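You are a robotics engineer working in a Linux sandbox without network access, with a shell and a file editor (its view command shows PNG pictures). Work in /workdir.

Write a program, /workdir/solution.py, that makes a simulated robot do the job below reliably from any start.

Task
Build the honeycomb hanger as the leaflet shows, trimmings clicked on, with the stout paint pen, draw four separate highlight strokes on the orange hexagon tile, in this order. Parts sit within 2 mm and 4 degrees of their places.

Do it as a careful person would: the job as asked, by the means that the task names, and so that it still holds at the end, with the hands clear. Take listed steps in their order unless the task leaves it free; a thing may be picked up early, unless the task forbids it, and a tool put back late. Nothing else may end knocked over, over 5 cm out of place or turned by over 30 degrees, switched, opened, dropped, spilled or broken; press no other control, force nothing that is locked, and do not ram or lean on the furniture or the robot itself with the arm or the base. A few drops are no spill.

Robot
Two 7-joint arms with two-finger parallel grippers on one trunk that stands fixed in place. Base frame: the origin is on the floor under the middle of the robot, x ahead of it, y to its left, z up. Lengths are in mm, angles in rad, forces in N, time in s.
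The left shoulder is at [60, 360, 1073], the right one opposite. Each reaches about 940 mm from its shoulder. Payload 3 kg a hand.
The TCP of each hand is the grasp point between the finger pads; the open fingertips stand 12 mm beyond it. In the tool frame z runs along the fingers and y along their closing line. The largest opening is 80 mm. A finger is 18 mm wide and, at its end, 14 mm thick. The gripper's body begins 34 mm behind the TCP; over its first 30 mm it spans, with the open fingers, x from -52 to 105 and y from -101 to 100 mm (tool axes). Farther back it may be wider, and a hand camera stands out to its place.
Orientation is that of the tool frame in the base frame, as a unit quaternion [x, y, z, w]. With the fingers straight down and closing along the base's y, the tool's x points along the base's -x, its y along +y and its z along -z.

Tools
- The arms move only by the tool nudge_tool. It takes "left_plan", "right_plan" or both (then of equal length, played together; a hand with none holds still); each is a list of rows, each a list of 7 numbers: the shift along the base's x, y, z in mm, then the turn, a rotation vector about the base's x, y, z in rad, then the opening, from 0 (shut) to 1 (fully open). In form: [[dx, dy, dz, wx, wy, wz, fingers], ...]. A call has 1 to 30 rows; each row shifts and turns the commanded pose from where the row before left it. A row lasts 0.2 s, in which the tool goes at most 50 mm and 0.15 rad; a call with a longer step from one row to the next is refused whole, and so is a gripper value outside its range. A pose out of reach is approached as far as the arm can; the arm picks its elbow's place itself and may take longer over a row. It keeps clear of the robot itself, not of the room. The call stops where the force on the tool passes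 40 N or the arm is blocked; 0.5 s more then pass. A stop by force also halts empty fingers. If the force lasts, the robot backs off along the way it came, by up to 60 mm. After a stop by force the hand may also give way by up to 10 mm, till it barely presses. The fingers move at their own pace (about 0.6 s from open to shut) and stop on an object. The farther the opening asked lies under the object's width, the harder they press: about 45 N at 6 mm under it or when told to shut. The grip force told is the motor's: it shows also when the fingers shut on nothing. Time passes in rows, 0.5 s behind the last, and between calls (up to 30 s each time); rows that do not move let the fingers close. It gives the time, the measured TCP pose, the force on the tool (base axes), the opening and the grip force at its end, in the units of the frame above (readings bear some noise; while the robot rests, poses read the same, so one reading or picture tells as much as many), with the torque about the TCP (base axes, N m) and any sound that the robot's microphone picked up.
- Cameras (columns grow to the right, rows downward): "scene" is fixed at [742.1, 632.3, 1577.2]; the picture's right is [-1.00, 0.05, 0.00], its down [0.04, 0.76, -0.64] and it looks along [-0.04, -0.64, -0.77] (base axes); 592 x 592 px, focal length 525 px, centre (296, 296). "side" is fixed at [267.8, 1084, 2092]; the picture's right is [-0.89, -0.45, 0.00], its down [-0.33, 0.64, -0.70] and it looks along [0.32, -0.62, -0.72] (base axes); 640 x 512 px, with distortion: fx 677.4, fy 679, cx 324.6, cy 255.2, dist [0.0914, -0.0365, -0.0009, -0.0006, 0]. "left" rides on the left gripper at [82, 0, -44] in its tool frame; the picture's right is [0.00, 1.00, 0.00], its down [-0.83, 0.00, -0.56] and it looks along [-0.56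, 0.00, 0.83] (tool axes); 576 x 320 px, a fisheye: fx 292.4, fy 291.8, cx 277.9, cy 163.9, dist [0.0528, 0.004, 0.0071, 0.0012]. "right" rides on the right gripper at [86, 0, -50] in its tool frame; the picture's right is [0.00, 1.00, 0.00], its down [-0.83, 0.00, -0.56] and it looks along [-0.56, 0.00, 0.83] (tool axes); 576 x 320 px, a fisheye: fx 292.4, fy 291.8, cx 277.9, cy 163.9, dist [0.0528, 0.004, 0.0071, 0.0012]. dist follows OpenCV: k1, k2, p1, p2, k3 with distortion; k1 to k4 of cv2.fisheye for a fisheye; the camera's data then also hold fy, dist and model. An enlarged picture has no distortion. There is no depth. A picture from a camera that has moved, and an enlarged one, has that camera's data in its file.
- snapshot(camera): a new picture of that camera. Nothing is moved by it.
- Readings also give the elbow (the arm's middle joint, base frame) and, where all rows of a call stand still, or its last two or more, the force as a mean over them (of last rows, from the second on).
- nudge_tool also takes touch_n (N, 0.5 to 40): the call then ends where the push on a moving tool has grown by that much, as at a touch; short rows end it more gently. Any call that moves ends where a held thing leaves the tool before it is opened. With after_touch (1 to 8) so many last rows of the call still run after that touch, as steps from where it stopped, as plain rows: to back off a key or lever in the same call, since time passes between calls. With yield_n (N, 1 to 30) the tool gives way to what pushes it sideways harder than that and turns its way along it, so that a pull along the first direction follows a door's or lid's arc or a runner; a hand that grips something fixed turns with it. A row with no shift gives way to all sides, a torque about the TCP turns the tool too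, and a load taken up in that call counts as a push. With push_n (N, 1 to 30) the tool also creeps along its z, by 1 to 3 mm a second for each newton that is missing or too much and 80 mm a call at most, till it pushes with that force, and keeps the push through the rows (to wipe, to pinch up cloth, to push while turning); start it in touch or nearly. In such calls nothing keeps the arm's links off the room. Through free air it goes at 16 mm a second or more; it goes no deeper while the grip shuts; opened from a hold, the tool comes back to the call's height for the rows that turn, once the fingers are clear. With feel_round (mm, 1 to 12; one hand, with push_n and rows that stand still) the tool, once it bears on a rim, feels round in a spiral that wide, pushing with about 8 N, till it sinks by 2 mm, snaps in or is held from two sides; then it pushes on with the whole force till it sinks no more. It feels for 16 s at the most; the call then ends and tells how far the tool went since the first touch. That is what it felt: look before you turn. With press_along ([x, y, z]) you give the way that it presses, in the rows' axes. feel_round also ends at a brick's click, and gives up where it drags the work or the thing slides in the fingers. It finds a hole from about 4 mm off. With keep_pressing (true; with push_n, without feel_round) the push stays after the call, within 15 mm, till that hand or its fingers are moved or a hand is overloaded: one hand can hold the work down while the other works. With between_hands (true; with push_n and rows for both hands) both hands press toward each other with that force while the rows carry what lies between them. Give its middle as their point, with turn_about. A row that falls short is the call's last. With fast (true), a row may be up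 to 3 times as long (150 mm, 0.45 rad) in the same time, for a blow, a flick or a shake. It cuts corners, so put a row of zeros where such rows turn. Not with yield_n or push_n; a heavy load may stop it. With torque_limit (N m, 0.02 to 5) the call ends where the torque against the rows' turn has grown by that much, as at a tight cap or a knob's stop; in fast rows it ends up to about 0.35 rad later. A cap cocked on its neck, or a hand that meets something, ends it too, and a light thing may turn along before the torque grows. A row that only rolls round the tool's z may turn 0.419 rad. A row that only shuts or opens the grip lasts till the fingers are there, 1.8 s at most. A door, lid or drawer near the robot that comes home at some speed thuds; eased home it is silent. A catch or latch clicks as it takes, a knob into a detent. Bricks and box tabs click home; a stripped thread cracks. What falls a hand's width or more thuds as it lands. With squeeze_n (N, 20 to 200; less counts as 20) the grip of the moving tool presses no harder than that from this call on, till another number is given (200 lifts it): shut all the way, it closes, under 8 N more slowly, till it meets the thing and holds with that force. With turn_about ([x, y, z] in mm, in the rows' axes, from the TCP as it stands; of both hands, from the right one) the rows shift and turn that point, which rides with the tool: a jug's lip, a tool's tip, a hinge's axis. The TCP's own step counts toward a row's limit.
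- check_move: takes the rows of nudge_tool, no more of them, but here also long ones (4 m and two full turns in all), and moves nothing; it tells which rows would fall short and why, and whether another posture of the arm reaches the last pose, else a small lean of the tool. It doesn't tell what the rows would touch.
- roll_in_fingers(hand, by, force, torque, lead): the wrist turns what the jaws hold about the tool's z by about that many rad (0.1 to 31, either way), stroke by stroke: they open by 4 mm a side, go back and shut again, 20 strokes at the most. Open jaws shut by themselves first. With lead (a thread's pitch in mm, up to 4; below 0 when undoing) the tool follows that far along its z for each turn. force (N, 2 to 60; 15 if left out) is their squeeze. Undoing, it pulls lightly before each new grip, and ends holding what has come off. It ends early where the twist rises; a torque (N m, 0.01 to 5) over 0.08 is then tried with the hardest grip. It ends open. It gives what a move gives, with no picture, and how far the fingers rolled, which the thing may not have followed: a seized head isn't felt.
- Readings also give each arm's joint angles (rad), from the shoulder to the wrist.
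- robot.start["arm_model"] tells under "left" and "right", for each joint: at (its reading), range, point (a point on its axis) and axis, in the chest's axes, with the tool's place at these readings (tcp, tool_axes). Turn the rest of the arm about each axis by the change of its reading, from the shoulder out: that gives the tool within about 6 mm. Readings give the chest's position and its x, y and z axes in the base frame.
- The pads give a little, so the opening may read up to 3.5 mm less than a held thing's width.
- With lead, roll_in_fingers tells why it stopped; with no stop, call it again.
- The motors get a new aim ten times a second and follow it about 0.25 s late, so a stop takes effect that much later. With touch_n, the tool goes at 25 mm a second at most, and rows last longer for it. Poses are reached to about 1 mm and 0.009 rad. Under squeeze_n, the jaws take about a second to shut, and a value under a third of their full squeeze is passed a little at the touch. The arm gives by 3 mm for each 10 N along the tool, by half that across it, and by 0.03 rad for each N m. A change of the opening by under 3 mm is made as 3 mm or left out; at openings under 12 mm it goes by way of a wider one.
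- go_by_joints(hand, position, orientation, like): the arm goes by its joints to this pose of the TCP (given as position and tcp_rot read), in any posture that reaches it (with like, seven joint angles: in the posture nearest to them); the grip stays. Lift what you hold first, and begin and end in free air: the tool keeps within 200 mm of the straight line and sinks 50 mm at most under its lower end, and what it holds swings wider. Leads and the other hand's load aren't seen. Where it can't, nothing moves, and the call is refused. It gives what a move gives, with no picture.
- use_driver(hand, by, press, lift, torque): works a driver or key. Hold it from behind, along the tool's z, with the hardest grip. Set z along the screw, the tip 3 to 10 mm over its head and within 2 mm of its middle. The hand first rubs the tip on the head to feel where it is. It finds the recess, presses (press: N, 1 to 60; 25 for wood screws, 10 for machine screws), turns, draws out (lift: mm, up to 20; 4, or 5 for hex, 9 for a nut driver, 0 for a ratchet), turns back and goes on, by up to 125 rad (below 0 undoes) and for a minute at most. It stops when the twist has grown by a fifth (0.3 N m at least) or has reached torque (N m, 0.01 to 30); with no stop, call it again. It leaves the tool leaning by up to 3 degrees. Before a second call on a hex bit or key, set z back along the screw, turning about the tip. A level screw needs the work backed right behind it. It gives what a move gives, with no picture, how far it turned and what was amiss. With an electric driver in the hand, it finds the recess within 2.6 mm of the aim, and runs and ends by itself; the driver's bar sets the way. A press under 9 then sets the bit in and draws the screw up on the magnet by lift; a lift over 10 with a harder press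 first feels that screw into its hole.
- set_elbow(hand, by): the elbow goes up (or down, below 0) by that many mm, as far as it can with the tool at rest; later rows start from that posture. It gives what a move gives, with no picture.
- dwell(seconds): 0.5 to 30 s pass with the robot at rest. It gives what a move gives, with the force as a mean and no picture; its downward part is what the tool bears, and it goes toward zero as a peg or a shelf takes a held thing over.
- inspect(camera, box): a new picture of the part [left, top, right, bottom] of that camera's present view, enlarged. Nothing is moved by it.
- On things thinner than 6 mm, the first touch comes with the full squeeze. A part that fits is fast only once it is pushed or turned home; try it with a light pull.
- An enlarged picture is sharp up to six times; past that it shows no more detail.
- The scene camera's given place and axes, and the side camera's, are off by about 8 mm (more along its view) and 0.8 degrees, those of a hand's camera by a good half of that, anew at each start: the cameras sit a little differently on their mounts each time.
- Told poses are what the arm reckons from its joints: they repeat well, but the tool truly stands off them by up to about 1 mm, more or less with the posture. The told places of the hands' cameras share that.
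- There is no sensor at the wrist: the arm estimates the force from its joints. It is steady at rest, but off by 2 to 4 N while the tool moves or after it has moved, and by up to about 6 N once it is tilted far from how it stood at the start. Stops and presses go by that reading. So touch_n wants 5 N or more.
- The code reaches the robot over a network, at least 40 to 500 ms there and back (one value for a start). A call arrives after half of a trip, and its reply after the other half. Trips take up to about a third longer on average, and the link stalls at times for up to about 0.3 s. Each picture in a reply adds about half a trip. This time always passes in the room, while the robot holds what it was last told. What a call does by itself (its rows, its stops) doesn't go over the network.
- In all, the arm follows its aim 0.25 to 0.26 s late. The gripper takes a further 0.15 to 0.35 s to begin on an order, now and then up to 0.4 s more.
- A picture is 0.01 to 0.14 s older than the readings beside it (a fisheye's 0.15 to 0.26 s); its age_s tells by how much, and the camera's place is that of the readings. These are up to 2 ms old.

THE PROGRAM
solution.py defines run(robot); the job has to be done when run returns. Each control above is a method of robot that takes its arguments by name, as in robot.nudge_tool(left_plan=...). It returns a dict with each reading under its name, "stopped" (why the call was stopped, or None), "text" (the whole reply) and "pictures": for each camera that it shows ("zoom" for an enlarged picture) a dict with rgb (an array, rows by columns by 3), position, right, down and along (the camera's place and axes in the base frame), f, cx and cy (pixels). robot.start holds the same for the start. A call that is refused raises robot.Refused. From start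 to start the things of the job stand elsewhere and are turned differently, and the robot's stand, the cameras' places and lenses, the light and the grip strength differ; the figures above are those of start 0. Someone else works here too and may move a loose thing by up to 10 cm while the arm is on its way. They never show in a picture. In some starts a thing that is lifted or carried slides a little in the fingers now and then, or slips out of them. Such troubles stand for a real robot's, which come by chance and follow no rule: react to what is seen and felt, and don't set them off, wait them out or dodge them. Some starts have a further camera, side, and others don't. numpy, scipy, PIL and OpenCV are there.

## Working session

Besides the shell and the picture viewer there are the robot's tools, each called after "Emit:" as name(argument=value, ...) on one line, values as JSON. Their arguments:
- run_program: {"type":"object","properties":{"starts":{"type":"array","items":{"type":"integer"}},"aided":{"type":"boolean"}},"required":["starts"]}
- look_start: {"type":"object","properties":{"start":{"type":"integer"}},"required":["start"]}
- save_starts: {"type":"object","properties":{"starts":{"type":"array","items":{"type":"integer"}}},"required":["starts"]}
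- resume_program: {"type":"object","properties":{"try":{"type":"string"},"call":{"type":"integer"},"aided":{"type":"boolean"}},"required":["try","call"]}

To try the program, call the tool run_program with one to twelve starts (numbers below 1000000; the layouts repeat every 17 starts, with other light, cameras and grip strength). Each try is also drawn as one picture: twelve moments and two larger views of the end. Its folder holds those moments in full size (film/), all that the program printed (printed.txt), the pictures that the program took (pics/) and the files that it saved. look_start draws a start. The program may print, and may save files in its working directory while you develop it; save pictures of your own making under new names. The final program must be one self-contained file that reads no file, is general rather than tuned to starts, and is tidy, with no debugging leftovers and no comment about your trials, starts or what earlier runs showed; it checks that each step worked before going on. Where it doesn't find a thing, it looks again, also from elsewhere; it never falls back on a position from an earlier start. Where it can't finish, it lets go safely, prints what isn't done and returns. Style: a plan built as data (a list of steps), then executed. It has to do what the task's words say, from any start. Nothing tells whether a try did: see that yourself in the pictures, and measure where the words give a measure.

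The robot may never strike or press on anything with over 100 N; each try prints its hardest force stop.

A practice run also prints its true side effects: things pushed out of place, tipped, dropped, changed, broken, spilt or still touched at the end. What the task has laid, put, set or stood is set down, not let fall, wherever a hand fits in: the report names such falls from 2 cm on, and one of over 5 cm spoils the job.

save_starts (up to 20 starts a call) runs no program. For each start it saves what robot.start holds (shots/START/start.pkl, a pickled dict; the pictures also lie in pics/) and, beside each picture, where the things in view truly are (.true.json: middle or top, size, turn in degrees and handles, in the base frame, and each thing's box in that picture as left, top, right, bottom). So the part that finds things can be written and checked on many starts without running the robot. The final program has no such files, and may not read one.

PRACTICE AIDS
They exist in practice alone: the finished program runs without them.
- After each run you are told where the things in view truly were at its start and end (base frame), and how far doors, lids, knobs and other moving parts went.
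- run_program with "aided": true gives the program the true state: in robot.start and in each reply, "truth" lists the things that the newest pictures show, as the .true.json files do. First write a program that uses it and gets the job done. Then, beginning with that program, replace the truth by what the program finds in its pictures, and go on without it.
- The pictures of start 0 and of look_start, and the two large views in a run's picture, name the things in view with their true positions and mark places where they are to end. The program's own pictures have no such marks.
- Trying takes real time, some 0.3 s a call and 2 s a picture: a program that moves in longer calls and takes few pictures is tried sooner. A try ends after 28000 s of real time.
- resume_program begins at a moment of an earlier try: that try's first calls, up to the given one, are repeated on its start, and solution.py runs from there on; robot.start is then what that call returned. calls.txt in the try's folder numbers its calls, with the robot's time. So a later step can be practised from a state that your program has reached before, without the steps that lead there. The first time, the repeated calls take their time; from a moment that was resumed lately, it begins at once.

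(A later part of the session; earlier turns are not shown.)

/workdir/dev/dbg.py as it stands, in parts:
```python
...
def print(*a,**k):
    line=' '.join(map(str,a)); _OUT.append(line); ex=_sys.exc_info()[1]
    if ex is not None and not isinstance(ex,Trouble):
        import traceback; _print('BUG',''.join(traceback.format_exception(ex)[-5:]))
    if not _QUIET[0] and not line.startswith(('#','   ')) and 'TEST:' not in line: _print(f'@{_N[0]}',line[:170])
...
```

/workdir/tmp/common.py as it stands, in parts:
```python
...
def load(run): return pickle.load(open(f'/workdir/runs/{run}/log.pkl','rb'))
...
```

```bash
cd /workdir && ls runs/041_start3/film runs/041_start3/pics | head -40; cat tmp/p2.py; cat dev/dbg.py; grep -n "" runs/041_start3/calls.txt | sed -n 290,305p | cut -c1-300
```

```text
runs/041_start3/film:
00_0s.png
01_40s.png
02_65s.png
03_101s.png
04_148s.png
05_185s.png
06_262s.png
07_327s.png
08_471s.png
09_653s.png
10_727s.png
11_816s.png

runs/041_start3/pics:
000_left.json
000_left.png
000_right.json
000_right.png
000_scene.json
000_scene.png
000_side.json
000_side.png
005_zoom.json
005_zoom.png
006_zoom.json
006_zoom.png
007_zoom.json
007_zoom.png
008_zoom.json
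008_zoom.png
009_zoom.json
009_zoom.png
012_zoom.json
012_zoom.png
013_zoom.json
013_zoom.png
017_zoom.json
017_zoom.png
018_zoom.json
import pickle,numpy as np,cv2,sys,glob
ims=[]
for a in sys.argv[1:]:
    run,calls=a.split(':'); T=pickle.load(open(glob.glob('/workdir/runs/'+run+'*')[0]+'/tape.pkl','rb'))
    for k in calls.split(','):
        k=int(k)
        while T[k][0]!='inspect': k+=1
        i=cv2.imdecode(T[k][2]['pictures']['zoom']['rgb'],1)[...,::-1]; ims.append(cv2.resize(i,(int(i.shape[1]*480/i.shape[0]),480),interpolation=cv2.INTER_AREA))
cv2.imwrite('/workdir/tmp/a.png',np.hstack(ims))


import pickle as _pk, sys as _sys, time as _time
np.set_printoptions(precision=2, suppress=True, linewidth=160)
_LOG = []
_NAMES={'honeycomb frame':'frame','teal hexagon tile':'teal','orange hexagon tile':'orange','white hexagon tile':'white','red bead':'bead','small sunflower':'sunflower','gingham bow':'bow','resin bee':'bee','stout paint pen':'pen','pen stand':'stand'}
_TRUTH = {}
_N = [0, 0.0]
def _truth(reply):
    for t in reply.get('truth') or ():
        if t['name'] in _NAMES:
            k=_NAMES[t['name']]; T=pose(t['centre'][0],t['centre'][1],t['foot_top_z'][0],t['yaw']*DEG)
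            if k=='frame': T=T@pose(0,-19.3)
            if k=='bow': T=T@pose(0,11.7)
            _TRUTH[k]=(T,_N[0],t)
def _who(n=2, count=3):
    f=_sys._getframe(n); out=[]
    while f and len(out)<count:
        if f.f_code.co_name not in ('follow','move','play','rest','look','_look','_logged_look','call','_logged_fit','fit','<genexpr>'): out.append(f.f_code.co_name)
        f=f.f_back
    return '<'.join(out)
_DROPS='@DROPS@'.split(); _SEED=int(_DROPS.pop(0)) if _DROPS else 0
_TAPE=[]; _QUIET=[False]; _print=print
_OUT=[]
def print(*a,**k):
    line=' '.join(map(str,a)); _OUT.append(line); ex=_sys.exc_info()[1]
    if ex is not None and not isinstance(ex,Trouble):
        import traceback; _print('BUG',''.join(traceback.format_exception(ex)[-5:]))
    if not _QUIET[0] and not line.startswith(('#','   ')) and 'TEST:' not in line: _print(f'@{_N[0]}',line[:170])
def _pack(rep): return {**rep,'pictures':{c:{**p,'rgb':cv2.imencode('.png',p['rgb'])[1]} for c,p in rep.get('pictures',{}).items()}}
def _unpack(rep): return {**rep,'pictures':{c:{**p,'rgb':cv2.imdecode(p['rgb'],1)} for c,p in rep['pictures'].items()}}
class _Spy:
    def __init__(self, robot):
        self.r=robot; self.start=robot.start; self.Refused=robot.Refused; self.old=[]
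        if robot.start['t']>0 and len(open('/workdir/dev/resume.txt').read().split())==2:
            run_,n=open('/workdir/dev/resume.txt').read().split()
            tape=_pk.load(open(f'/workdir/runs/{run_}/tape.pkl','rb')); self.start=_unpack(tape[0][2]); self.old=tape[1:int(n)+1]
            assert abs(self.old[-1][2].get('t',robot.start['t'])-robot.start['t'])<1.5,(self.old[-1][2].get('t'),robot.start['t'])
        _TAPE.append(('start',{},_pack(self.start)))
    def __getattr__(self, name):
        fn=getattr(self.r,name)
        def call(**k):
            drop=False
            if name=='nudge_tool' and _DROPS:
                f=_sys._getframe(1); chain=[]; job=None
                while f:
                    chain.append(f.f_code.co_name)
                    if f.f_code.co_name=='carry': job=f.f_locals['self']
                    f=f.f_back
                key=job and job.load.name+('back' if 'return_pen' in chain else '')
                side='left_plan' if 'left_plan' in k else 'right_plan'; rows=k[side]
                if key in _DROPS and len(rows)>8:
                    _DROPS.remove(key); rng=np.random.default_rng(int(abs(self.start['left_position'][0])*10)+len(_DROPS)+_SEED)
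                    n=int(rng.integers(max(4,len(rows)//2-1),len(rows)-3)); rows=[list(r) for r in rows[:n+2]]
                    for r in rows[n-2:]: r[6]=min(1,(max(job.load.gap,15)+14)/80)
                    k={**k,side:rows}; drop=True
            if self.old:
                nm,k0,rep=self.old.pop(0); rep=_unpack(rep); _QUIET[0]=len(self.old)>1
                if nm!=name or repr(k0)[:60]!=repr(k)[:60]: _print('DIVERGED',_N[0]+1,nm,name)
            else: _QUIET[0]=False; rep=fn(**k)
            if drop: rep={**rep,'stopped':'TEST: the held thing left the tool'}
            _TAPE.append((name,k,_pack(rep))); _N[0]+=1; _N[1]=rep.get('t',_N[1]); _truth(rep)
            if name=='nudge_tool':
                side='left' if 'left_plan' in k else 'right'; rows=np.array(k[side+'_plan'])
                T=np.eye(4); T[:3,:3]=Rotation.from_quat(rep[side+'_tcp_rot']).as_matrix(); T[:3,3]=rep[side+'_position']; st=stance_of(T)
                extra=[l for l in rep['text'].split('\n') if not l.startswith(('left_','right_','t:','chest','truth','left joints','right joints','stopped'))]
                print(f"#{_N[0]} t{_N[1]:.0f} {_who(1)} {side[0]} {len(rows)}r", {a:b for a,b in k.items() if 'plan' not in a} or '', '->', np.round(st[:3],1), np.round(st[3:]/DEG,1), 'gap',rep[side+'_finger_gap'],int(rep[side+'_grip_force']),'F',np.array(rep[side+'_force']), (rep['stopped'] or '').split('hand): ')[-1][:60].replace('the force on the tool changed by as much as was asked; the c','TOUCH'), ' '.join(extra)[:200])
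            return rep
        return call
_look = Hand.look
def _logged_look(self, *a, **k):
    v = _look(self, *a, **k)
    _LOG.append(dict(hand=self.side, f=v.f, centre=v.centre, camera=v.camera, gap=self.gap, tool=v.tool, mount=self.mount, correction=self.correction.copy(), tag=_who(1), call=_N[0]))
    return v
Hand.look = _logged_look
_fit = Scout.fit
def _logged_fit(self, hand, name, guess, *a, **k):
    t0=_time.process_time(); g=_fit(self, hand, name, guess, *a, **k); e=_LOG[-1]
    e.update(name=name, guess=guess, args=a[:3], pose=g.pose, quality=g.quality, at=dict(self.bench.at))
    err=''
    if name in _TRUTH and _TRUTH[name][1]==_N[0]:
        T=_TRUTH[name][0]; e['truth']=T; P=KINDS[name].period; R=pose(yaw=-stance_of(hand.tool)[3])[:3,:3]
        err=f"err(fwd,left,up) {R@(g.pose[:3,3]-T[:3,3])} {wrap(yaw_of(g.pose)-yaw_of(T),P)/DEG if P else 0:.1f}"
    print(f"#{_N[0]} L{len(_LOG)-1} {_who(1)} {hand.side[0]} {name} q{g.quality:.2f} n0", np.round(g.pose[:3,3],1), f"yaw{yaw_of(g.pose)/DEG:.1f} lean{lean_of(g.pose)/DEG:.1f} d{norm(g.pose[:3,3]-guess[:3,3]):.1f}", err, f"{_time.process_time()-t0:.1f}s")
    return g
Scout.fit = _logged_fit
_sf = Scout.sight_fallen
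def _logged_sf(self, hand, name, point):
    t0=_time.process_time(); ok=_sf(self, hand, name, point); e=_LOG[-1]; T=self.bench.at.get(name) if ok else None; t=_TRUTH.get(name)
    e.update(name=name, point=point, pose=T, at=dict(self.bench.at), truth=t and t[2])
    print(f"#{_N[0]} L{len(_LOG)-1} FALLEN {_who(2)} {hand.side[0]} {name} at {np.round(point)}", ok and f"mid {np.round(KINDS[name].middle(T),1)} yaw{yaw_of(T)/DEG:.0f} lean{lean_of(T)/DEG:.0f}", 'true', t and t[1]==_N[0] and (t[2]['centre'],t[2]['yaw'],t[2].get('tilt'),t[2]['foot_top_z']), f"{_time.process_time()-t0:.1f}s")
    return ok
Scout.sight_fallen = _logged_sf
_shift = Job.shift
def _logged_shift(self, m):
    print(f"   MOVE {m.name} {m.hold.hand.side} heading{m.hold.stance[3]/DEG:.0f} {m.hold.grip} lift{m.lift} -> {m.goal[:3,3]}"); _shift(self, m)
Job.shift = _logged_shift
_app = Job.approach
def _approach(self, hand, stance):
    _app(self, hand, stance); print('   approach miss', hand.tool[:3,3]-stance[:3], (stance_of(hand.tool)[3:]-hand.wound(stance)[3:]+np.pi)%(2*np.pi)/DEG-180, 'held', self.load.held[:3,3] if self.load else '')
Job.approach = _approach
def _dropper(fn):
    def wrapped(self, *a):
        load=self.load; hit=[d for d in _DROPS if d.startswith(load.name+'@')]
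        if hit and not _QUIET[0]:
            _DROPS.remove(hit[0]); x,y,z=map(float,hit[0].split('@')[1].split(',')); self.line_up() if load.name!='pen' else 0
            goal=load.stance_at(apply(self.bench.at['frame'],[x,y,z]),load.hand.stance)
            self.follow(load.hand,at_height(goal,load.hand.stance[2]),goal,step=10,rest=3); load.hand.grip(max(load.gap,15)+14); load.hand.rest(5)
            self.follow(load.hand,raised(goal,60 if load.name!='pen' else 80),step=10); load.hand.grip(0); load.hand.settle_grip(); raise Trouble('TEST: dropped')
        return fn(self,*a)
    return wrapped
Job.thread=_dropper(Job.thread); Job.view_tile=_dropper(Job.view_tile)
_push = Job.push
def _logged_push(self, name, hand, start, end):
    print(f"PUSH {name} {hand.side} {start[:3]} h{start[3]/DEG:.0f} t{start[4]/DEG:.0f} by {(end-start)[:2]}"); _push(self, name, hand, start, end)
Job.push = _logged_push
_run = run
def _transplant(spy):
    """Replays an earlier try with its own code, then goes on with this code after a trouble."""
    run_,n,_=open('/workdir/dev/resume.txt').read().split(); n=int(n); d=f'/workdir/runs/{run_}'
    G={'print':lambda *a:None}; exec(compile(open(d+'/solution.py').read().split('import pickle as _pk')[0],'old','exec'),G)
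    tape=_pk.load(open(d+'/tape.pkl','rb'))
    class Stop(BaseException): pass
    class R:
        start=_unpack(tape[0][2]); Refused=KeyError; k=0
        def __getattr__(s,name):
            def fn(**k):
                if s.k>=n: raise Stop
                s.k+=1; assert tape[s.k][0]==name,(s.k,name); return _unpack(tape[s.k][2])
            return fn
    old=G['Job'](R()); lost=set()
    srch=old.search
    def search(names,*a,**k):
        at={m:old.bench.at[m] for m in names if m in old.bench.at}
        try: return srch(names,*a,**k)
        except Stop: old.bench.at.update(at); old.lost|=set(names); raise
    old.search=search; ov=old.overlook; tones={}
    def overlook(h,l):
        c=ov(h,l); tones[h]=Chart(c.view,740).table_tone; return c
    old.overlook=overlook
    try:
        for i,step in enumerate(G['PLAN']): old.attempt(step)
    except Stop: pass
    spy.start=R.start; job=Job(spy); _N[0]=n; _TAPE[:]=tape[:n+1]
    for k,v in vars(old).items():
        if k not in ('robot','hands','bench','planner','search','overlook'): setattr(job,k,v)
    vars(job.bench).update(vars(old.bench)); job.bench.tabulated=None; m=dict(zip(old.hands,job.hands))
    for a,b in m.items(): vars(b).update({k:v for k,v in vars(a).items() if k!='robot'}); b.read(spy.r.start) if b.side+'_position' in spy.r.start else 0; b.aim=b.tool; b.stance=b.wound(stance_of(b.tool))
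    job.placed={k:(m[h],s) for k,(h,s) in job.placed.items()}
    job.table_tones={m[h]:t for h,t in tones.items()}
    if job.load: job.load.__class__=Load; job.load.hand=m[job.load.hand]
    def again(job): job.clear_hands(); job.search(job.lost)
    left=list(itertools.dropwhile(job.attempt,[Step('again',again)]+PLAN[i:])); job.attempt(LEAVE); print('left',[s.text for s in left])
def run(robot):
    try: (_transplant if robot.start['t']>0 and len(open('/workdir/dev/resume.txt').read().split())==3 else _run)(_Spy(robot))
    finally:
        open('debug.txt','w').write('\n'.join(_OUT)+'\n')
        _pk.dump(_LOG, open('log.pkl', 'wb')); _pk.dump(_TAPE, open('tape.pkl', 'wb'))
290:290 515.6 s inspect
291:291 516.8 s nudge_tool
292:292 519.2 s nudge_tool
293:293 519.3 s inspect
294:294 521.5 s nudge_tool
295:295 521.6 s inspect
296:296 523.5 s nudge_tool
297:297 529.6 s nudge_tool
298:298 530.6 s nudge_tool
299:299 533.2 s nudge_tool
300:300 534.5 s nudge_tool
301:301 535.7 s nudge_tool
302:302 541.6 s nudge_tool
303:303 541.7 s inspect
304:304 543.7 s nudge_tool
305:305 550.3 s nudge_tool
```

View /workdir/runs/041_start3/film.png

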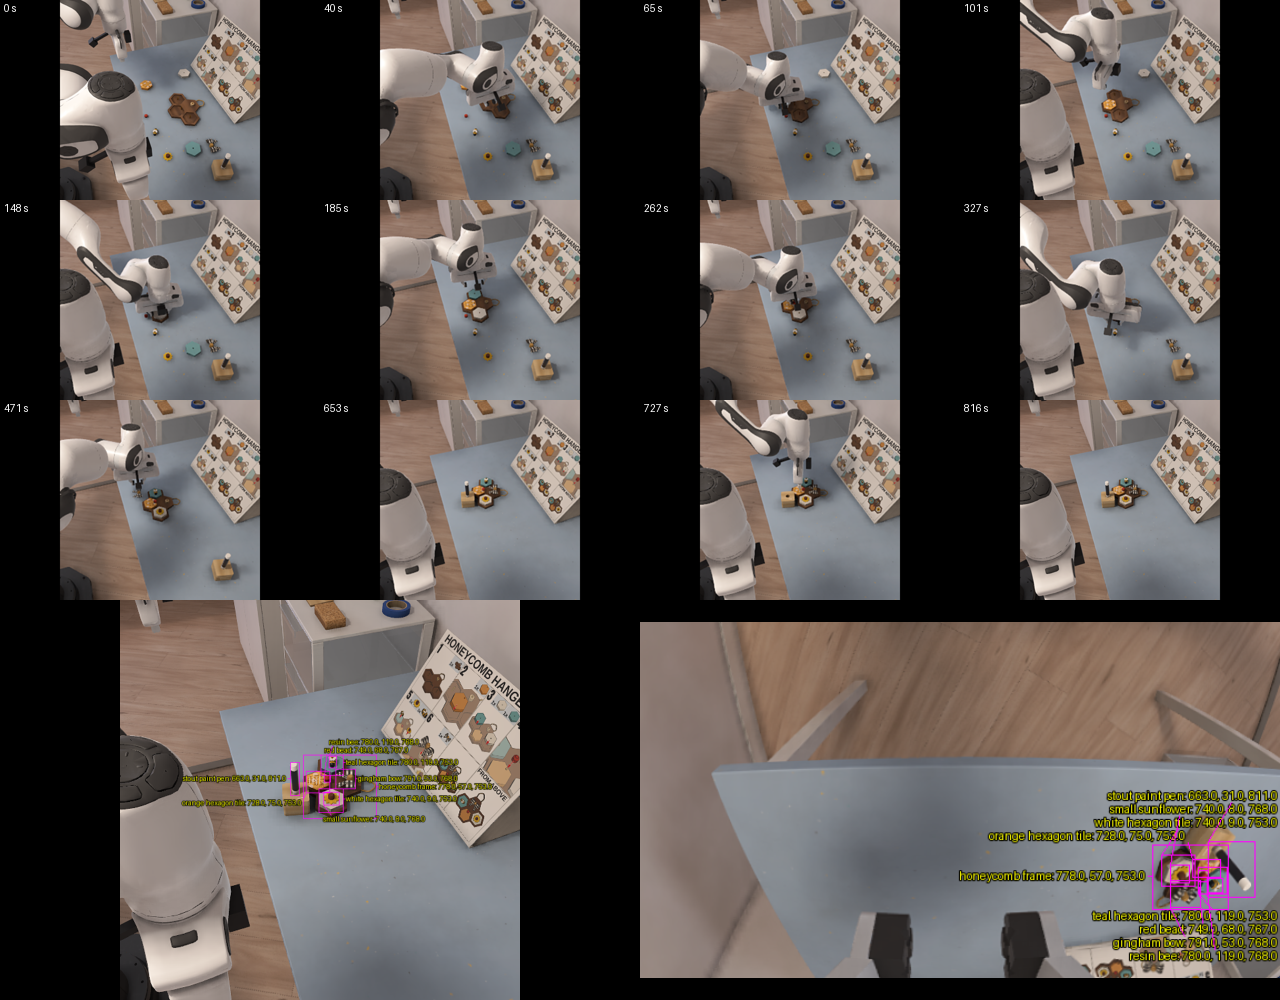

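```bash
cd /workdir && python3 tmp/p2.py 041_start3:295,303,311 && python3 - <<'E'
import pickle,numpy as np
T=pickle.load(open('/workdir/runs/041_start3/tape.pkl','rb'))
for k in range(294,304):
    n,a,r=T[k]
    print(k,n,list(r.get('pictures',{})),[ (t['name'],t['centre'],t.get('tilt'),t['foot_top_z']) for t in (r.get('truth') or []) if 'pen' in t['name'] or 'frame' in t['name']])
    if n=='nudge_tool' and k in (296,297):
        print(np.round(np.array(a['right_plan'])[:,:3],1).tolist()); print(r['text'][-900:])
E
grep -n "STAND_HEIGHT\|PEN_FOOT\|PEN_TIPS" dev/p2_things.py
```

```text
294 nudge_tool [] [('honeycomb frame', [721.0, 4.0, 753.0], 0, [740.0, 766.0]), ('stout paint pen', [822.0, -380.0, 812.0], 0, [749.0, 874.0]), ('pen stand', [821.0, -380.0, 763.0], 0, [740.0, 786.0])]
295 inspect ['zoom'] [('honeycomb frame', [721.0, 4.0, 753.0], 0, [740.0, 766.0]), ('stout paint pen', [822.0, -380.0, 812.0], 0, [749.0, 874.0]), ('pen stand', [821.0, -380.0, 763.0], 0, [740.0, 786.0])]
296 nudge_tool [] [('honeycomb frame', [721.0, 4.0, 753.0], 0, [740.0, 766.0]), ('stout paint pen', [822.0, -380.0, 839.0], 0, [777.0, 902.0]), ('pen stand', [821.0, -380.0, 763.0], 0, [740.0, 786.0])]
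[[0.0, 0.0, 8.5], [0.0, 0.0, 8.5], [0.0, 0.0, 8.5], [0.0, 0.0, 8.5], [0.0, 0.0, 8.5], [0.0, 0.0, 8.5]]
t: 523.5
left_position: [450.3, 400.5, 1050.1]
left_tcp_rot: [0.0, 1.0, 0.001, 0.002]
left_force: [0.8, -0.3, 0.0]
left_wrist_torque: [0.02, 0.0, -0.01]
left_finger_gap: 36.8
left_grip_force: 0.1
left_joint angles: [-0.59, -0.508, 0.463, 2.585, 0.255, 1.03, -0.312]
left_elbow: [6.0, 280.0, 1385.0]
right_position: [822.3, -379.7, 905.6]
right_tcp_rot: [-0.398, 0.917, 0.002, -0.001]
right_force: [-1.5, -0.2, -1.3]
right_wrist_torque: [0.04, -0.17, 0.08]
right_finger_gap: 14.2
right_grip_force: 42.3
right_joint angles: [-0.255, 0.908, 0.36, 1.161, -0.311, 1.129, -0.709]
right_elbow: [354.1, -406.9, 1206.9]
right joints allow a turn about the tool's z of: [2.967, -3.142]
chest position: [0.0, -0.1, 1073.0]
chest axes: [[1.0, 0.0, -0.0001], [0.0, 1.0, 0.0], [0.0001, 0.0, 1.0]]
stops so far: 1, the hardest at 40 N
297 nudge_tool [] [('honeycomb frame', [761.0, 45.0, 753.0], 0, [740.0, 766.0]), ('stout paint pen', [661.0, 9.0, 828.0], 4, [765.0, 891.0]), ('pen stand', [657.0, 5.0, 763.0], 0, [740.0, 786.0])]
[[0.0, 0.0, 0.0], [-10.1, 16.6, -0.7], [-10.1, 16.6, -0.7], [-10.1, 16.6, -0.7], [-10.1, 16.6, -0.7], [-10.1, 16.6, -0.7], [-10.1, 16.6, -0.7], [-10.1, 16.6, -0.7], [-10.1, 16.6, -0.7], [-10.1, 16.6, -0.7], [-10.1, 16.6, -0.7], [-10.1, 16.6, -0.7], [-10.1, 16.6, -0.7], [-10.1, 16.6, -0.7], [-10.1, 16.6, -0.7], [-10.1, 16.6, -0.7], [-10.1, 16.6, -0.7], [-10.1, 16.6, -0.7], [-10.1, 16.6, -0.7], [-10.1, 16.6, -0.7], [6.1, 15.4, -0.6], [6.1, 15.4, -0.6], [6.1, 15.4, -0.6], [6.1, 15.4, -0.6], [6.1, 15.4, -0.6], [0.0, 0.0, 0.0], [0.0, 0.0, 0.0]]
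t: 529.6
left_position: [450.0, 400.7, 1050.2]
left_tcp_rot: [0.0, 1.0, 0.001, 0.002]
left_force: [0.7, 0.4, 0.7]
left_mean force: [0.64, 0.38, 0.62]
left_wrist_torque: [0.03, 0.1, 0.01]
left_finger_gap: 36.8
left_grip_force: 0.1
left_joint angles: [-0.59, -0.508, 0.463, 2.585, 0.255, 1.03, -0.312]
left_elbow: [6.0, 280.0, 1385.0]
right_position: [660.5, 13.7, 893.1]
right_tcp_rot: [0.058, 0.998, -0.004, -0.001]
right_force: [-1.9, -1.8, 5.8]
right_mean force: [-1.94, -1.75, 6.14]
right_wrist_torque: [-0.44, -0.04, 0.2]
right_finger_gap: 14.2
right_grip_force: 42.4
right_joint angles: [0.312, 0.712, 0.307, 1.522, -0.253, 0.953, 0.815]
right_elbow: [305.9, -255.0, 1261.1]
right joints allow a turn about the tool's z of: [1.745, -4.712]
chest position: [-0.3, -0.1, 1073.0]
chest axes: [[1.0, 0.0, 0.0002], [0.0, 1.0, 0.0], [-0.0002, 0.0, 1.0]]
stops so far: 1, the hardest at 40 N
298 nudge_tool [] [('honeycomb frame', [761.0, 45.0, 753.0], 0, [740.0, 766.0]), ('stout paint pen', [661.0, 8.0, 828.0], 3, [766.0, 891.0]), ('pen stand', [657.0, 5.0, 763.0], 0, [740.0, 786.0])]
299 nudge_tool [] [('honeycomb frame', [778.0, 58.0, 753.0], 0, [740.0, 766.0]), ('stout paint pen', [695.0, 25.0, 825.0], 27, [765.0, 885.0]), ('pen stand', [670.0, 25.0, 763.0], 0, [740.0, 786.0])]
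300 nudge_tool [] [('honeycomb frame', [778.0, 58.0, 753.0], 0, [740.0, 766.0]), ('stout paint pen', [688.0, 29.0, 824.0], 32, [766.0, 882.0]), ('pen stand', [660.0, 33.0, 763.0], 0, [740.0, 786.0])]
301 nudge_tool [] [('honeycomb frame', [778.0, 58.0, 753.0], 0, [740.0, 766.0]), ('stout paint pen', [688.0, 29.0, 824.0], 32, [766.0, 882.0]), ('pen stand', [660.0, 33.0, 763.0], 0, [740.0, 786.0])]
302 nudge_tool [] [('honeycomb frame', [778.0, 58.0, 753.0], 0, [740.0, 766.0]), ('stout paint pen', [803.0, -399.0, 859.0], 32, [800.0, 917.0])]
303 inspect ['zoom'] [('honeycomb frame', [778.0, 58.0, 753.0], 0, [740.0, 766.0]), ('stout paint pen', [803.0, -399.0, 859.0], 32, [801.0, 917.0])]
17:PEN_LENGTH, PEN_RADIUS, PEN_FOOT, STAND_HEIGHT = 125.0, 7.9, 9.0, 46.0
115:    top = rim + [0, 0, STAND_HEIGHT]
116:    return Shape([np.vstack([rim, top])], [top, ring(8.9, STAND_HEIGHT)], step=2.0)
235:STAND_DISCS = [(x, y, 15, STAND_HEIGHT) for x in (-17, 0, 17) for y in (-17, 0, 17)]
236:PEN_TIPS = 92.0
238:PEN_PINCHES = [Grip(side * 90 * DEG, 2 * PEN_RADIUS, tips) for side in (1, -1) for tips in PEN_TIPS + np.arange(-7, 3) * 10]
255:    "stand": Kind("pen stand", stand_shape(), STAND_DISCS, 90, grips(20, 2 * PEN_RADIUS, PEN_FOOT + PEN_TIPS),
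257:    "pen": Kind("pen", pen_shape(), PEN_DISCS, 0, grips(20, 2 * PEN_RADIUS, PEN_TIPS), pinches=PEN_PINCHES,
```

View /workdir/tmp/a.png

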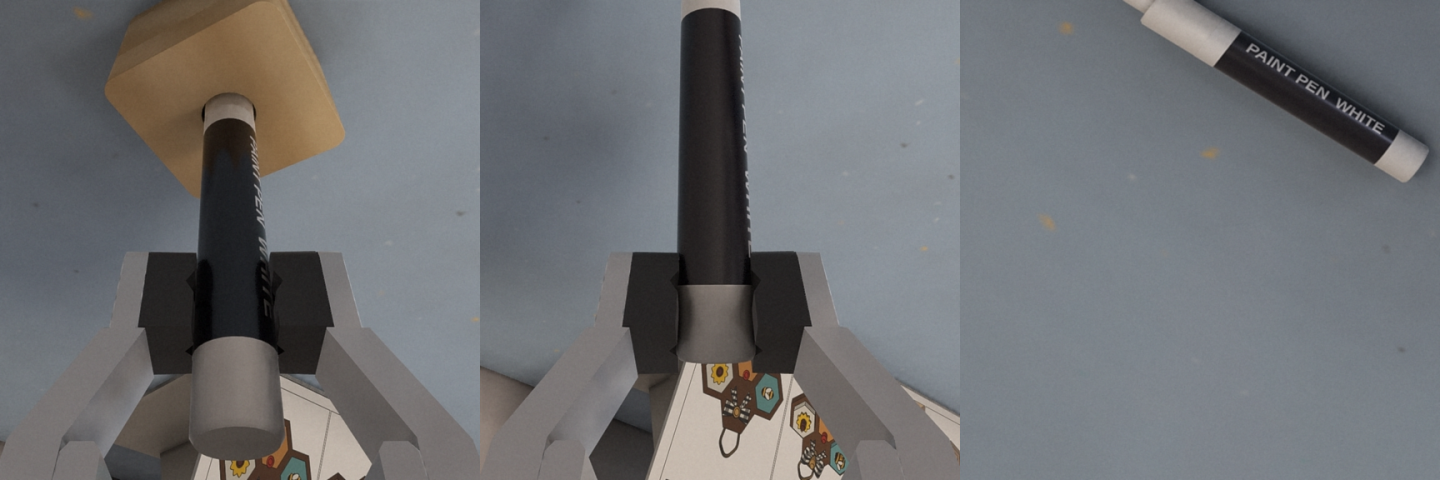

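```bash
cd /workdir; for d in runs/0[234]*; do [ -f $d/debug.txt ] && { echo -n "$(basename $d): "; grep "approach miss" $d/debug.txt | sed 's/.*held//' | tr -d '[]' | awk '$3>50{printf "%.0f ", $3}'; grep -h "pen fell\|pen slipped" $d/debug.txt | tr '\n' ';'; echo; }; done
```

```text
026_start34: 104 104 104 104 104 
026_start35: 103 103 103 103 103 
026_start36: 
026_start37: 104 104 104 104 104 
026_start38: 104 104 104 104 
026_start41: 102 101 101 101 101 
027_start42: 75 103 103 103 103 104 the pen fell;the pen fell;
028_start17: 
028_start22: 
028_start26: the pen fell;
028_start33: 
029_start22: 102 102 102 102 102 
030_start17: 104 104 104 104 104 
031_start26: 
032_start26: 
033_start26: 96 96 96 96 96 
034_start51: 104 104 104 104 104 
034_start52: 105 105 105 105 105 
034_start53: 104 104 104 104 104 
034_start54: 104 104 104 104 104 
034_start55: 102 102 102 102 102 
034_start56: 103 103 103 103 103 
035_start57: 105 105 105 105 105 
035_start58: 103 103 103 103 the pen fell;
035_start59: the pen fell;
035_start60: 103 103 103 103 103 
035_start61: 104 104 104 104 104 
035_start62: 102 102 102 102 102 
036_start59: 105 105 105 105 105 
037_start63: 104 104 104 104 104 
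037_start64: 105 105 104 104 105 
037_start65: 93 93 93 93 92 
037_start66: 104 104 104 104 104 
037_start67: 104 104 104 104 104 
037_start76: 104 104 104 104 103 
038_start2: 77 104 104 104 104 103 the pen fell;
038_start5: 
038_start8: 
039_start8: 104 104 104 104 103 
040_start5: 
041_start3: 79 104 104 104 104 104 103 
041_start6: 
```

```bash
cd /workdir && cat dev/p2_things.py | sed -n 1,30p; sed -n 165,259p dev/p2_things.py
```

```text
# --------------------------------------------------------------------------- the kit

TILE_RADIUS, TILE_HEIGHT, TILE_WIDTH = 31.9, 14.0, 55.3
HANGING_HOLE = (0.0, 22.0)
CELLS = {"orange": (0.0, -34.0), "teal": (-58.9, 0.0), "white": (58.9, 0.0), "top": (0.0, 34.0)}
POCKETS = ("orange", "teal", "white")
LOBE_RADIUS, POCKET_RADIUS = 42.0, 32.5
FLOOR, RIM, DECK, PEG_TOP = 6.0, 11.0, 20.0, 26.0
BORE = 2.1                              # the radius of the hole under a trimming
PEGS = {"bead": (0.0, -12.0), "bee": CELLS["teal"], "sunflower": CELLS["white"], "bow": (0.0, 44.0)}
SEATS = {**{name: pose(*CELLS[name], FLOOR) for name in POCKETS},
         **{name: pose(*peg, DECK) for name, peg in PEGS.items()}}
FINGERTIP, FINGER_WIDTH, FULL_GAP = 12.0, 18.0, 80.0
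BITE = 5.0                              # how far the fingertips reach below the place that they pinch
TILT_RANGE = (-44 * DEG, 20 * DEG)      # beyond it the hand's body or its camera would meet the table
PEN_LENGTH, PEN_RADIUS, PEN_FOOT, STAND_HEIGHT = 125.0, 7.9, 9.0, 46.0


def hexagon(radius, z, centre=(0, 0)):
    return ring(radius, z, centre, corners=6)


def hexagon_discs(radius, top, centre=(0, 0)):
    """Discs (x, y, radius, top) that fill a hexagon."""
    corners = hexagon(radius * 0.7, 0, centre)[:6, :2]
    return [(*centre, radius * 0.866, top)] + [(*c, radius * 0.26, top) for c in corners]


@functools.lru_cache
def attitudes(leans, step):
    """Turns that tip a thing by each of these angles, towards all sides in steps of that angle."""
    return [pose(yaw=side) @ twist([0, 0, 0, lean * DEG, 0, 0]) for lean in leans
            for side in np.linspace(0, 2 * np.pi, max(1, round(360 * np.sin(lean * DEG) / step)), endpoint=False)]


class Kind:
    """A thing of the kit.

    discs: (x, y, radius, top) of upright cylinders that it fills, which reach down by depth at the most.
    period: the turn after which it looks the same (0 if round).  tumbles: the attitudes that it may fall into.
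    grips serve to mount it, handles to shift it on the table, and pinches to pick it up after a fall.
    """

    def __init__(self, title, shape, discs, period, grips=(), handles=(), pinches=(), tumbles=(), depth=np.inf):
        self.title, self.shape, self.period, self.tumbles = title, shape, period * DEG, tumbles
        self.grips, self.handles, self.pinches = grips, handles or grips, pinches or handles or grips
        discs = np.array(discs, float)
        self.radii, self.heads = discs[:, 2], discs[:, [0, 1, 3]]
        self.feet = np.c_[discs[:, :2], np.maximum(discs[:, 3] - depth, 0)]
        self.radius, self.height = max(norm(discs[:, :2]) + self.radii), discs[:, 3].max()
        self.hull = np.vstack([ring(r, z, (x, y), corners=6) for x, y, r, top in discs for z in (0, top)])

    def discs(self, T):
        """Upright cylinders (x, y, lowest z, radius, highest z) that hold it at this pose."""
        feet, heads = apply(T, self.feet), apply(T, self.heads)
        slant = self.radii * np.sin(lean_of(T))
        return np.c_[(feet + heads)[:, :2] / 2, np.minimum(feet, heads)[:, 2] - slant,
                     self.radii + norm((heads - feet)[:, :2]) / 2, np.maximum(feet, heads)[:, 2] + slant]

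    def middle(self, T):
        return apply(T, [0, 0, self.height / 2])

    def lowest(self, T):
        return apply(T, self.shape.points)[:, 2].min()


def tile_kind(colour, hole, period):
    pinches = [Grip(heading, TILE_WIDTH, tips, *aside * unit(heading), rough=True)
               for heading in np.arange(0, 360, 60) * DEG for aside in (0, -9, 9) for tips in (2.0, 5.0, 8.0)]
    return Kind(colour + " tile", tile_shape(hole), hexagon_discs(TILE_RADIUS, TILE_HEIGHT), period,
                grips(60, TILE_WIDTH, 7.2), grips(60, TILE_WIDTH, 2.5), pinches, attitudes(range(0, 51, 10), 10))


def bow_loops(tips):
    return [Grip((end + skew) * DEG, 24 + abs(skew) / 2, tips, x, rough=True)
            for end in (0, 180) for skew in (-20, 0, 20) for x in (-19, 19)]


def frame_handles(filled):
    """The outer walls of the empty pockets, and the tiles in the others."""
    handles = []
    for name in POCKETS:
        if name in filled:
            handles += grips(60, TILE_WIDTH, RIM + 2, x=CELLS[name][0], y=CELLS[name][1])
            continue
        for out in np.arange(30, 360, 60) * DEG:
            x, y = CELLS[name] + 0.433 * (LOBE_RADIUS + POCKET_RADIUS) * unit(out)
            if np.sum(norm(np.array(list(CELLS.values())) - (x, y)) < LOBE_RADIUS) == 1:
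                handles += [Grip(out + side * 90 * DEG, 8.2, FLOOR + 1.8, x, y) for side in (1, -1)]
    return handles


FRAME_DISCS = (sum((hexagon_discs(LOBE_RADIUS, RIM, centre) for centre in CELLS.values()), [])
               + [(*peg, 3, PEG_TOP) for peg in PEGS.values()] + [(*PEGS["bow"], 9, DECK), (0, 88, 22, 9)])
BOW_DISCS = [(0, 0, 8, 16)] + [(side * x, y, radius, top) for side in (1, -1) for x, y, radius, top in
                               [(18, 0, 11, 15), (24, 7, 6, 15), (24, -7, 6, 15), (10, -17, 7, 4), (18, -27, 9, 4)]]
BOW_HANDLES = grips(180, 16, 5.8) + grips(18, 63, 5.8, rough=True) + bow_loops(5.8)
BEE_TIPS = 4.3                          # keeps its thin wings off the middle of the pads, where they can catch
BEE_ENDS = [grip._replace(width=norm(unit(grip.heading) * (19, 32))) for grip in grips(18, 0, BEE_TIPS, rough=True)]
STAND_DISCS = [(x, y, 15, STAND_HEIGHT) for x in (-17, 0, 17) for y in (-17, 0, 17)]
PEN_TIPS = 92.0
PEN_DISCS = [(0, 0, PEN_RADIUS + 3, top) for top in np.arange(1, 11) * PEN_LENGTH / 10]
PEN_PINCHES = [Grip(side * 90 * DEG, 2 * PEN_RADIUS, tips) for side in (1, -1) for tips in PEN_TIPS + np.arange(-7, 3) * 10]
PEN_LYING = pose(z=PEN_RADIUS) @ twist([0, 0, 0, 90 * DEG, 0, 0]) @ pose(z=-PEN_LENGTH / 2)
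ANY_WAY_UP = attitudes(range(0, 181, 18), 18)

KINDS = {
    "frame": Kind("frame", frame_shape(), FRAME_DISCS, 360),
    "orange": tile_kind("orange", HANGING_HOLE, 360),
    "white": tile_kind("white", (0, 0), 60),
    "teal": tile_kind("teal", (0, 0), 60),
    "bead": Kind("red bead", bead_shape(), [(0, 0, 7.5, 14)], 0, grips(20, 15, 2.5),
                 pinches=grips(15, 15, 2.5, rough=True), tumbles=ANY_WAY_UP),
    "sunflower": Kind("sunflower", sunflower_shape(), [(0, 0, 19, 3.3), (0, 0, 7.5, 15)], 36, grips(18, 15, 4.8),
                      pinches=grips(18, 15, 4.8) + grips(18, 37, -3.0, rough=True), tumbles=ANY_WAY_UP),
    "bee": Kind("bee", bee_shape(), [(0, 0, 9.5, 15), (-8, 0, 8, 14), (8, 0, 8, 14)], 360, grips(180, 17, BEE_TIPS),
                grips(180, 17, BEE_TIPS) + BEE_ENDS, tumbles=ANY_WAY_UP),
    "bow": Kind("bow", bow_shape(), BOW_DISCS, 360, grips(180, 16, 5.8), BOW_HANDLES, BOW_HANDLES + bow_loops(10.3),
                attitudes(range(0, 61, 12), 12)),
    "stand": Kind("pen stand", stand_shape(), STAND_DISCS, 90, grips(20, 2 * PEN_RADIUS, PEN_FOOT + PEN_TIPS),
                  pinches=grips(90, 60, 28)),
    "pen": Kind("pen", pen_shape(), PEN_DISCS, 0, grips(20, 2 * PEN_RADIUS, PEN_TIPS), pinches=PEN_PINCHES,
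                tumbles=attitudes(range(50, 131, 8), 4), depth=PEN_LENGTH / 10),
}
```

```bash
cd /workdir && cat tmp/ed.py && python3 - <<'E'
import sys; sys.path.insert(0,'tmp')
from ed import *
import inspect
print(inspect.signature(sub))
E
```

```text
def sub(f,a,b,n=1):
    f='/workdir/dev/'+f; s=open(f).read(); assert s.count(a)>=1,(f,a); assert n!=1 or s.count(a)==1,(f,a,s.count(a)); open(f,'w').write(s.replace(a,b))
def span(f,a,b,new):
    f='/workdir/dev/'+f; s=open(f).read(); i=s.index(a); j=s.index(b,i) if b else len(s); open(f,'w').write(s[:i]+new+s[j:])
(f, a, b, n=1)
```

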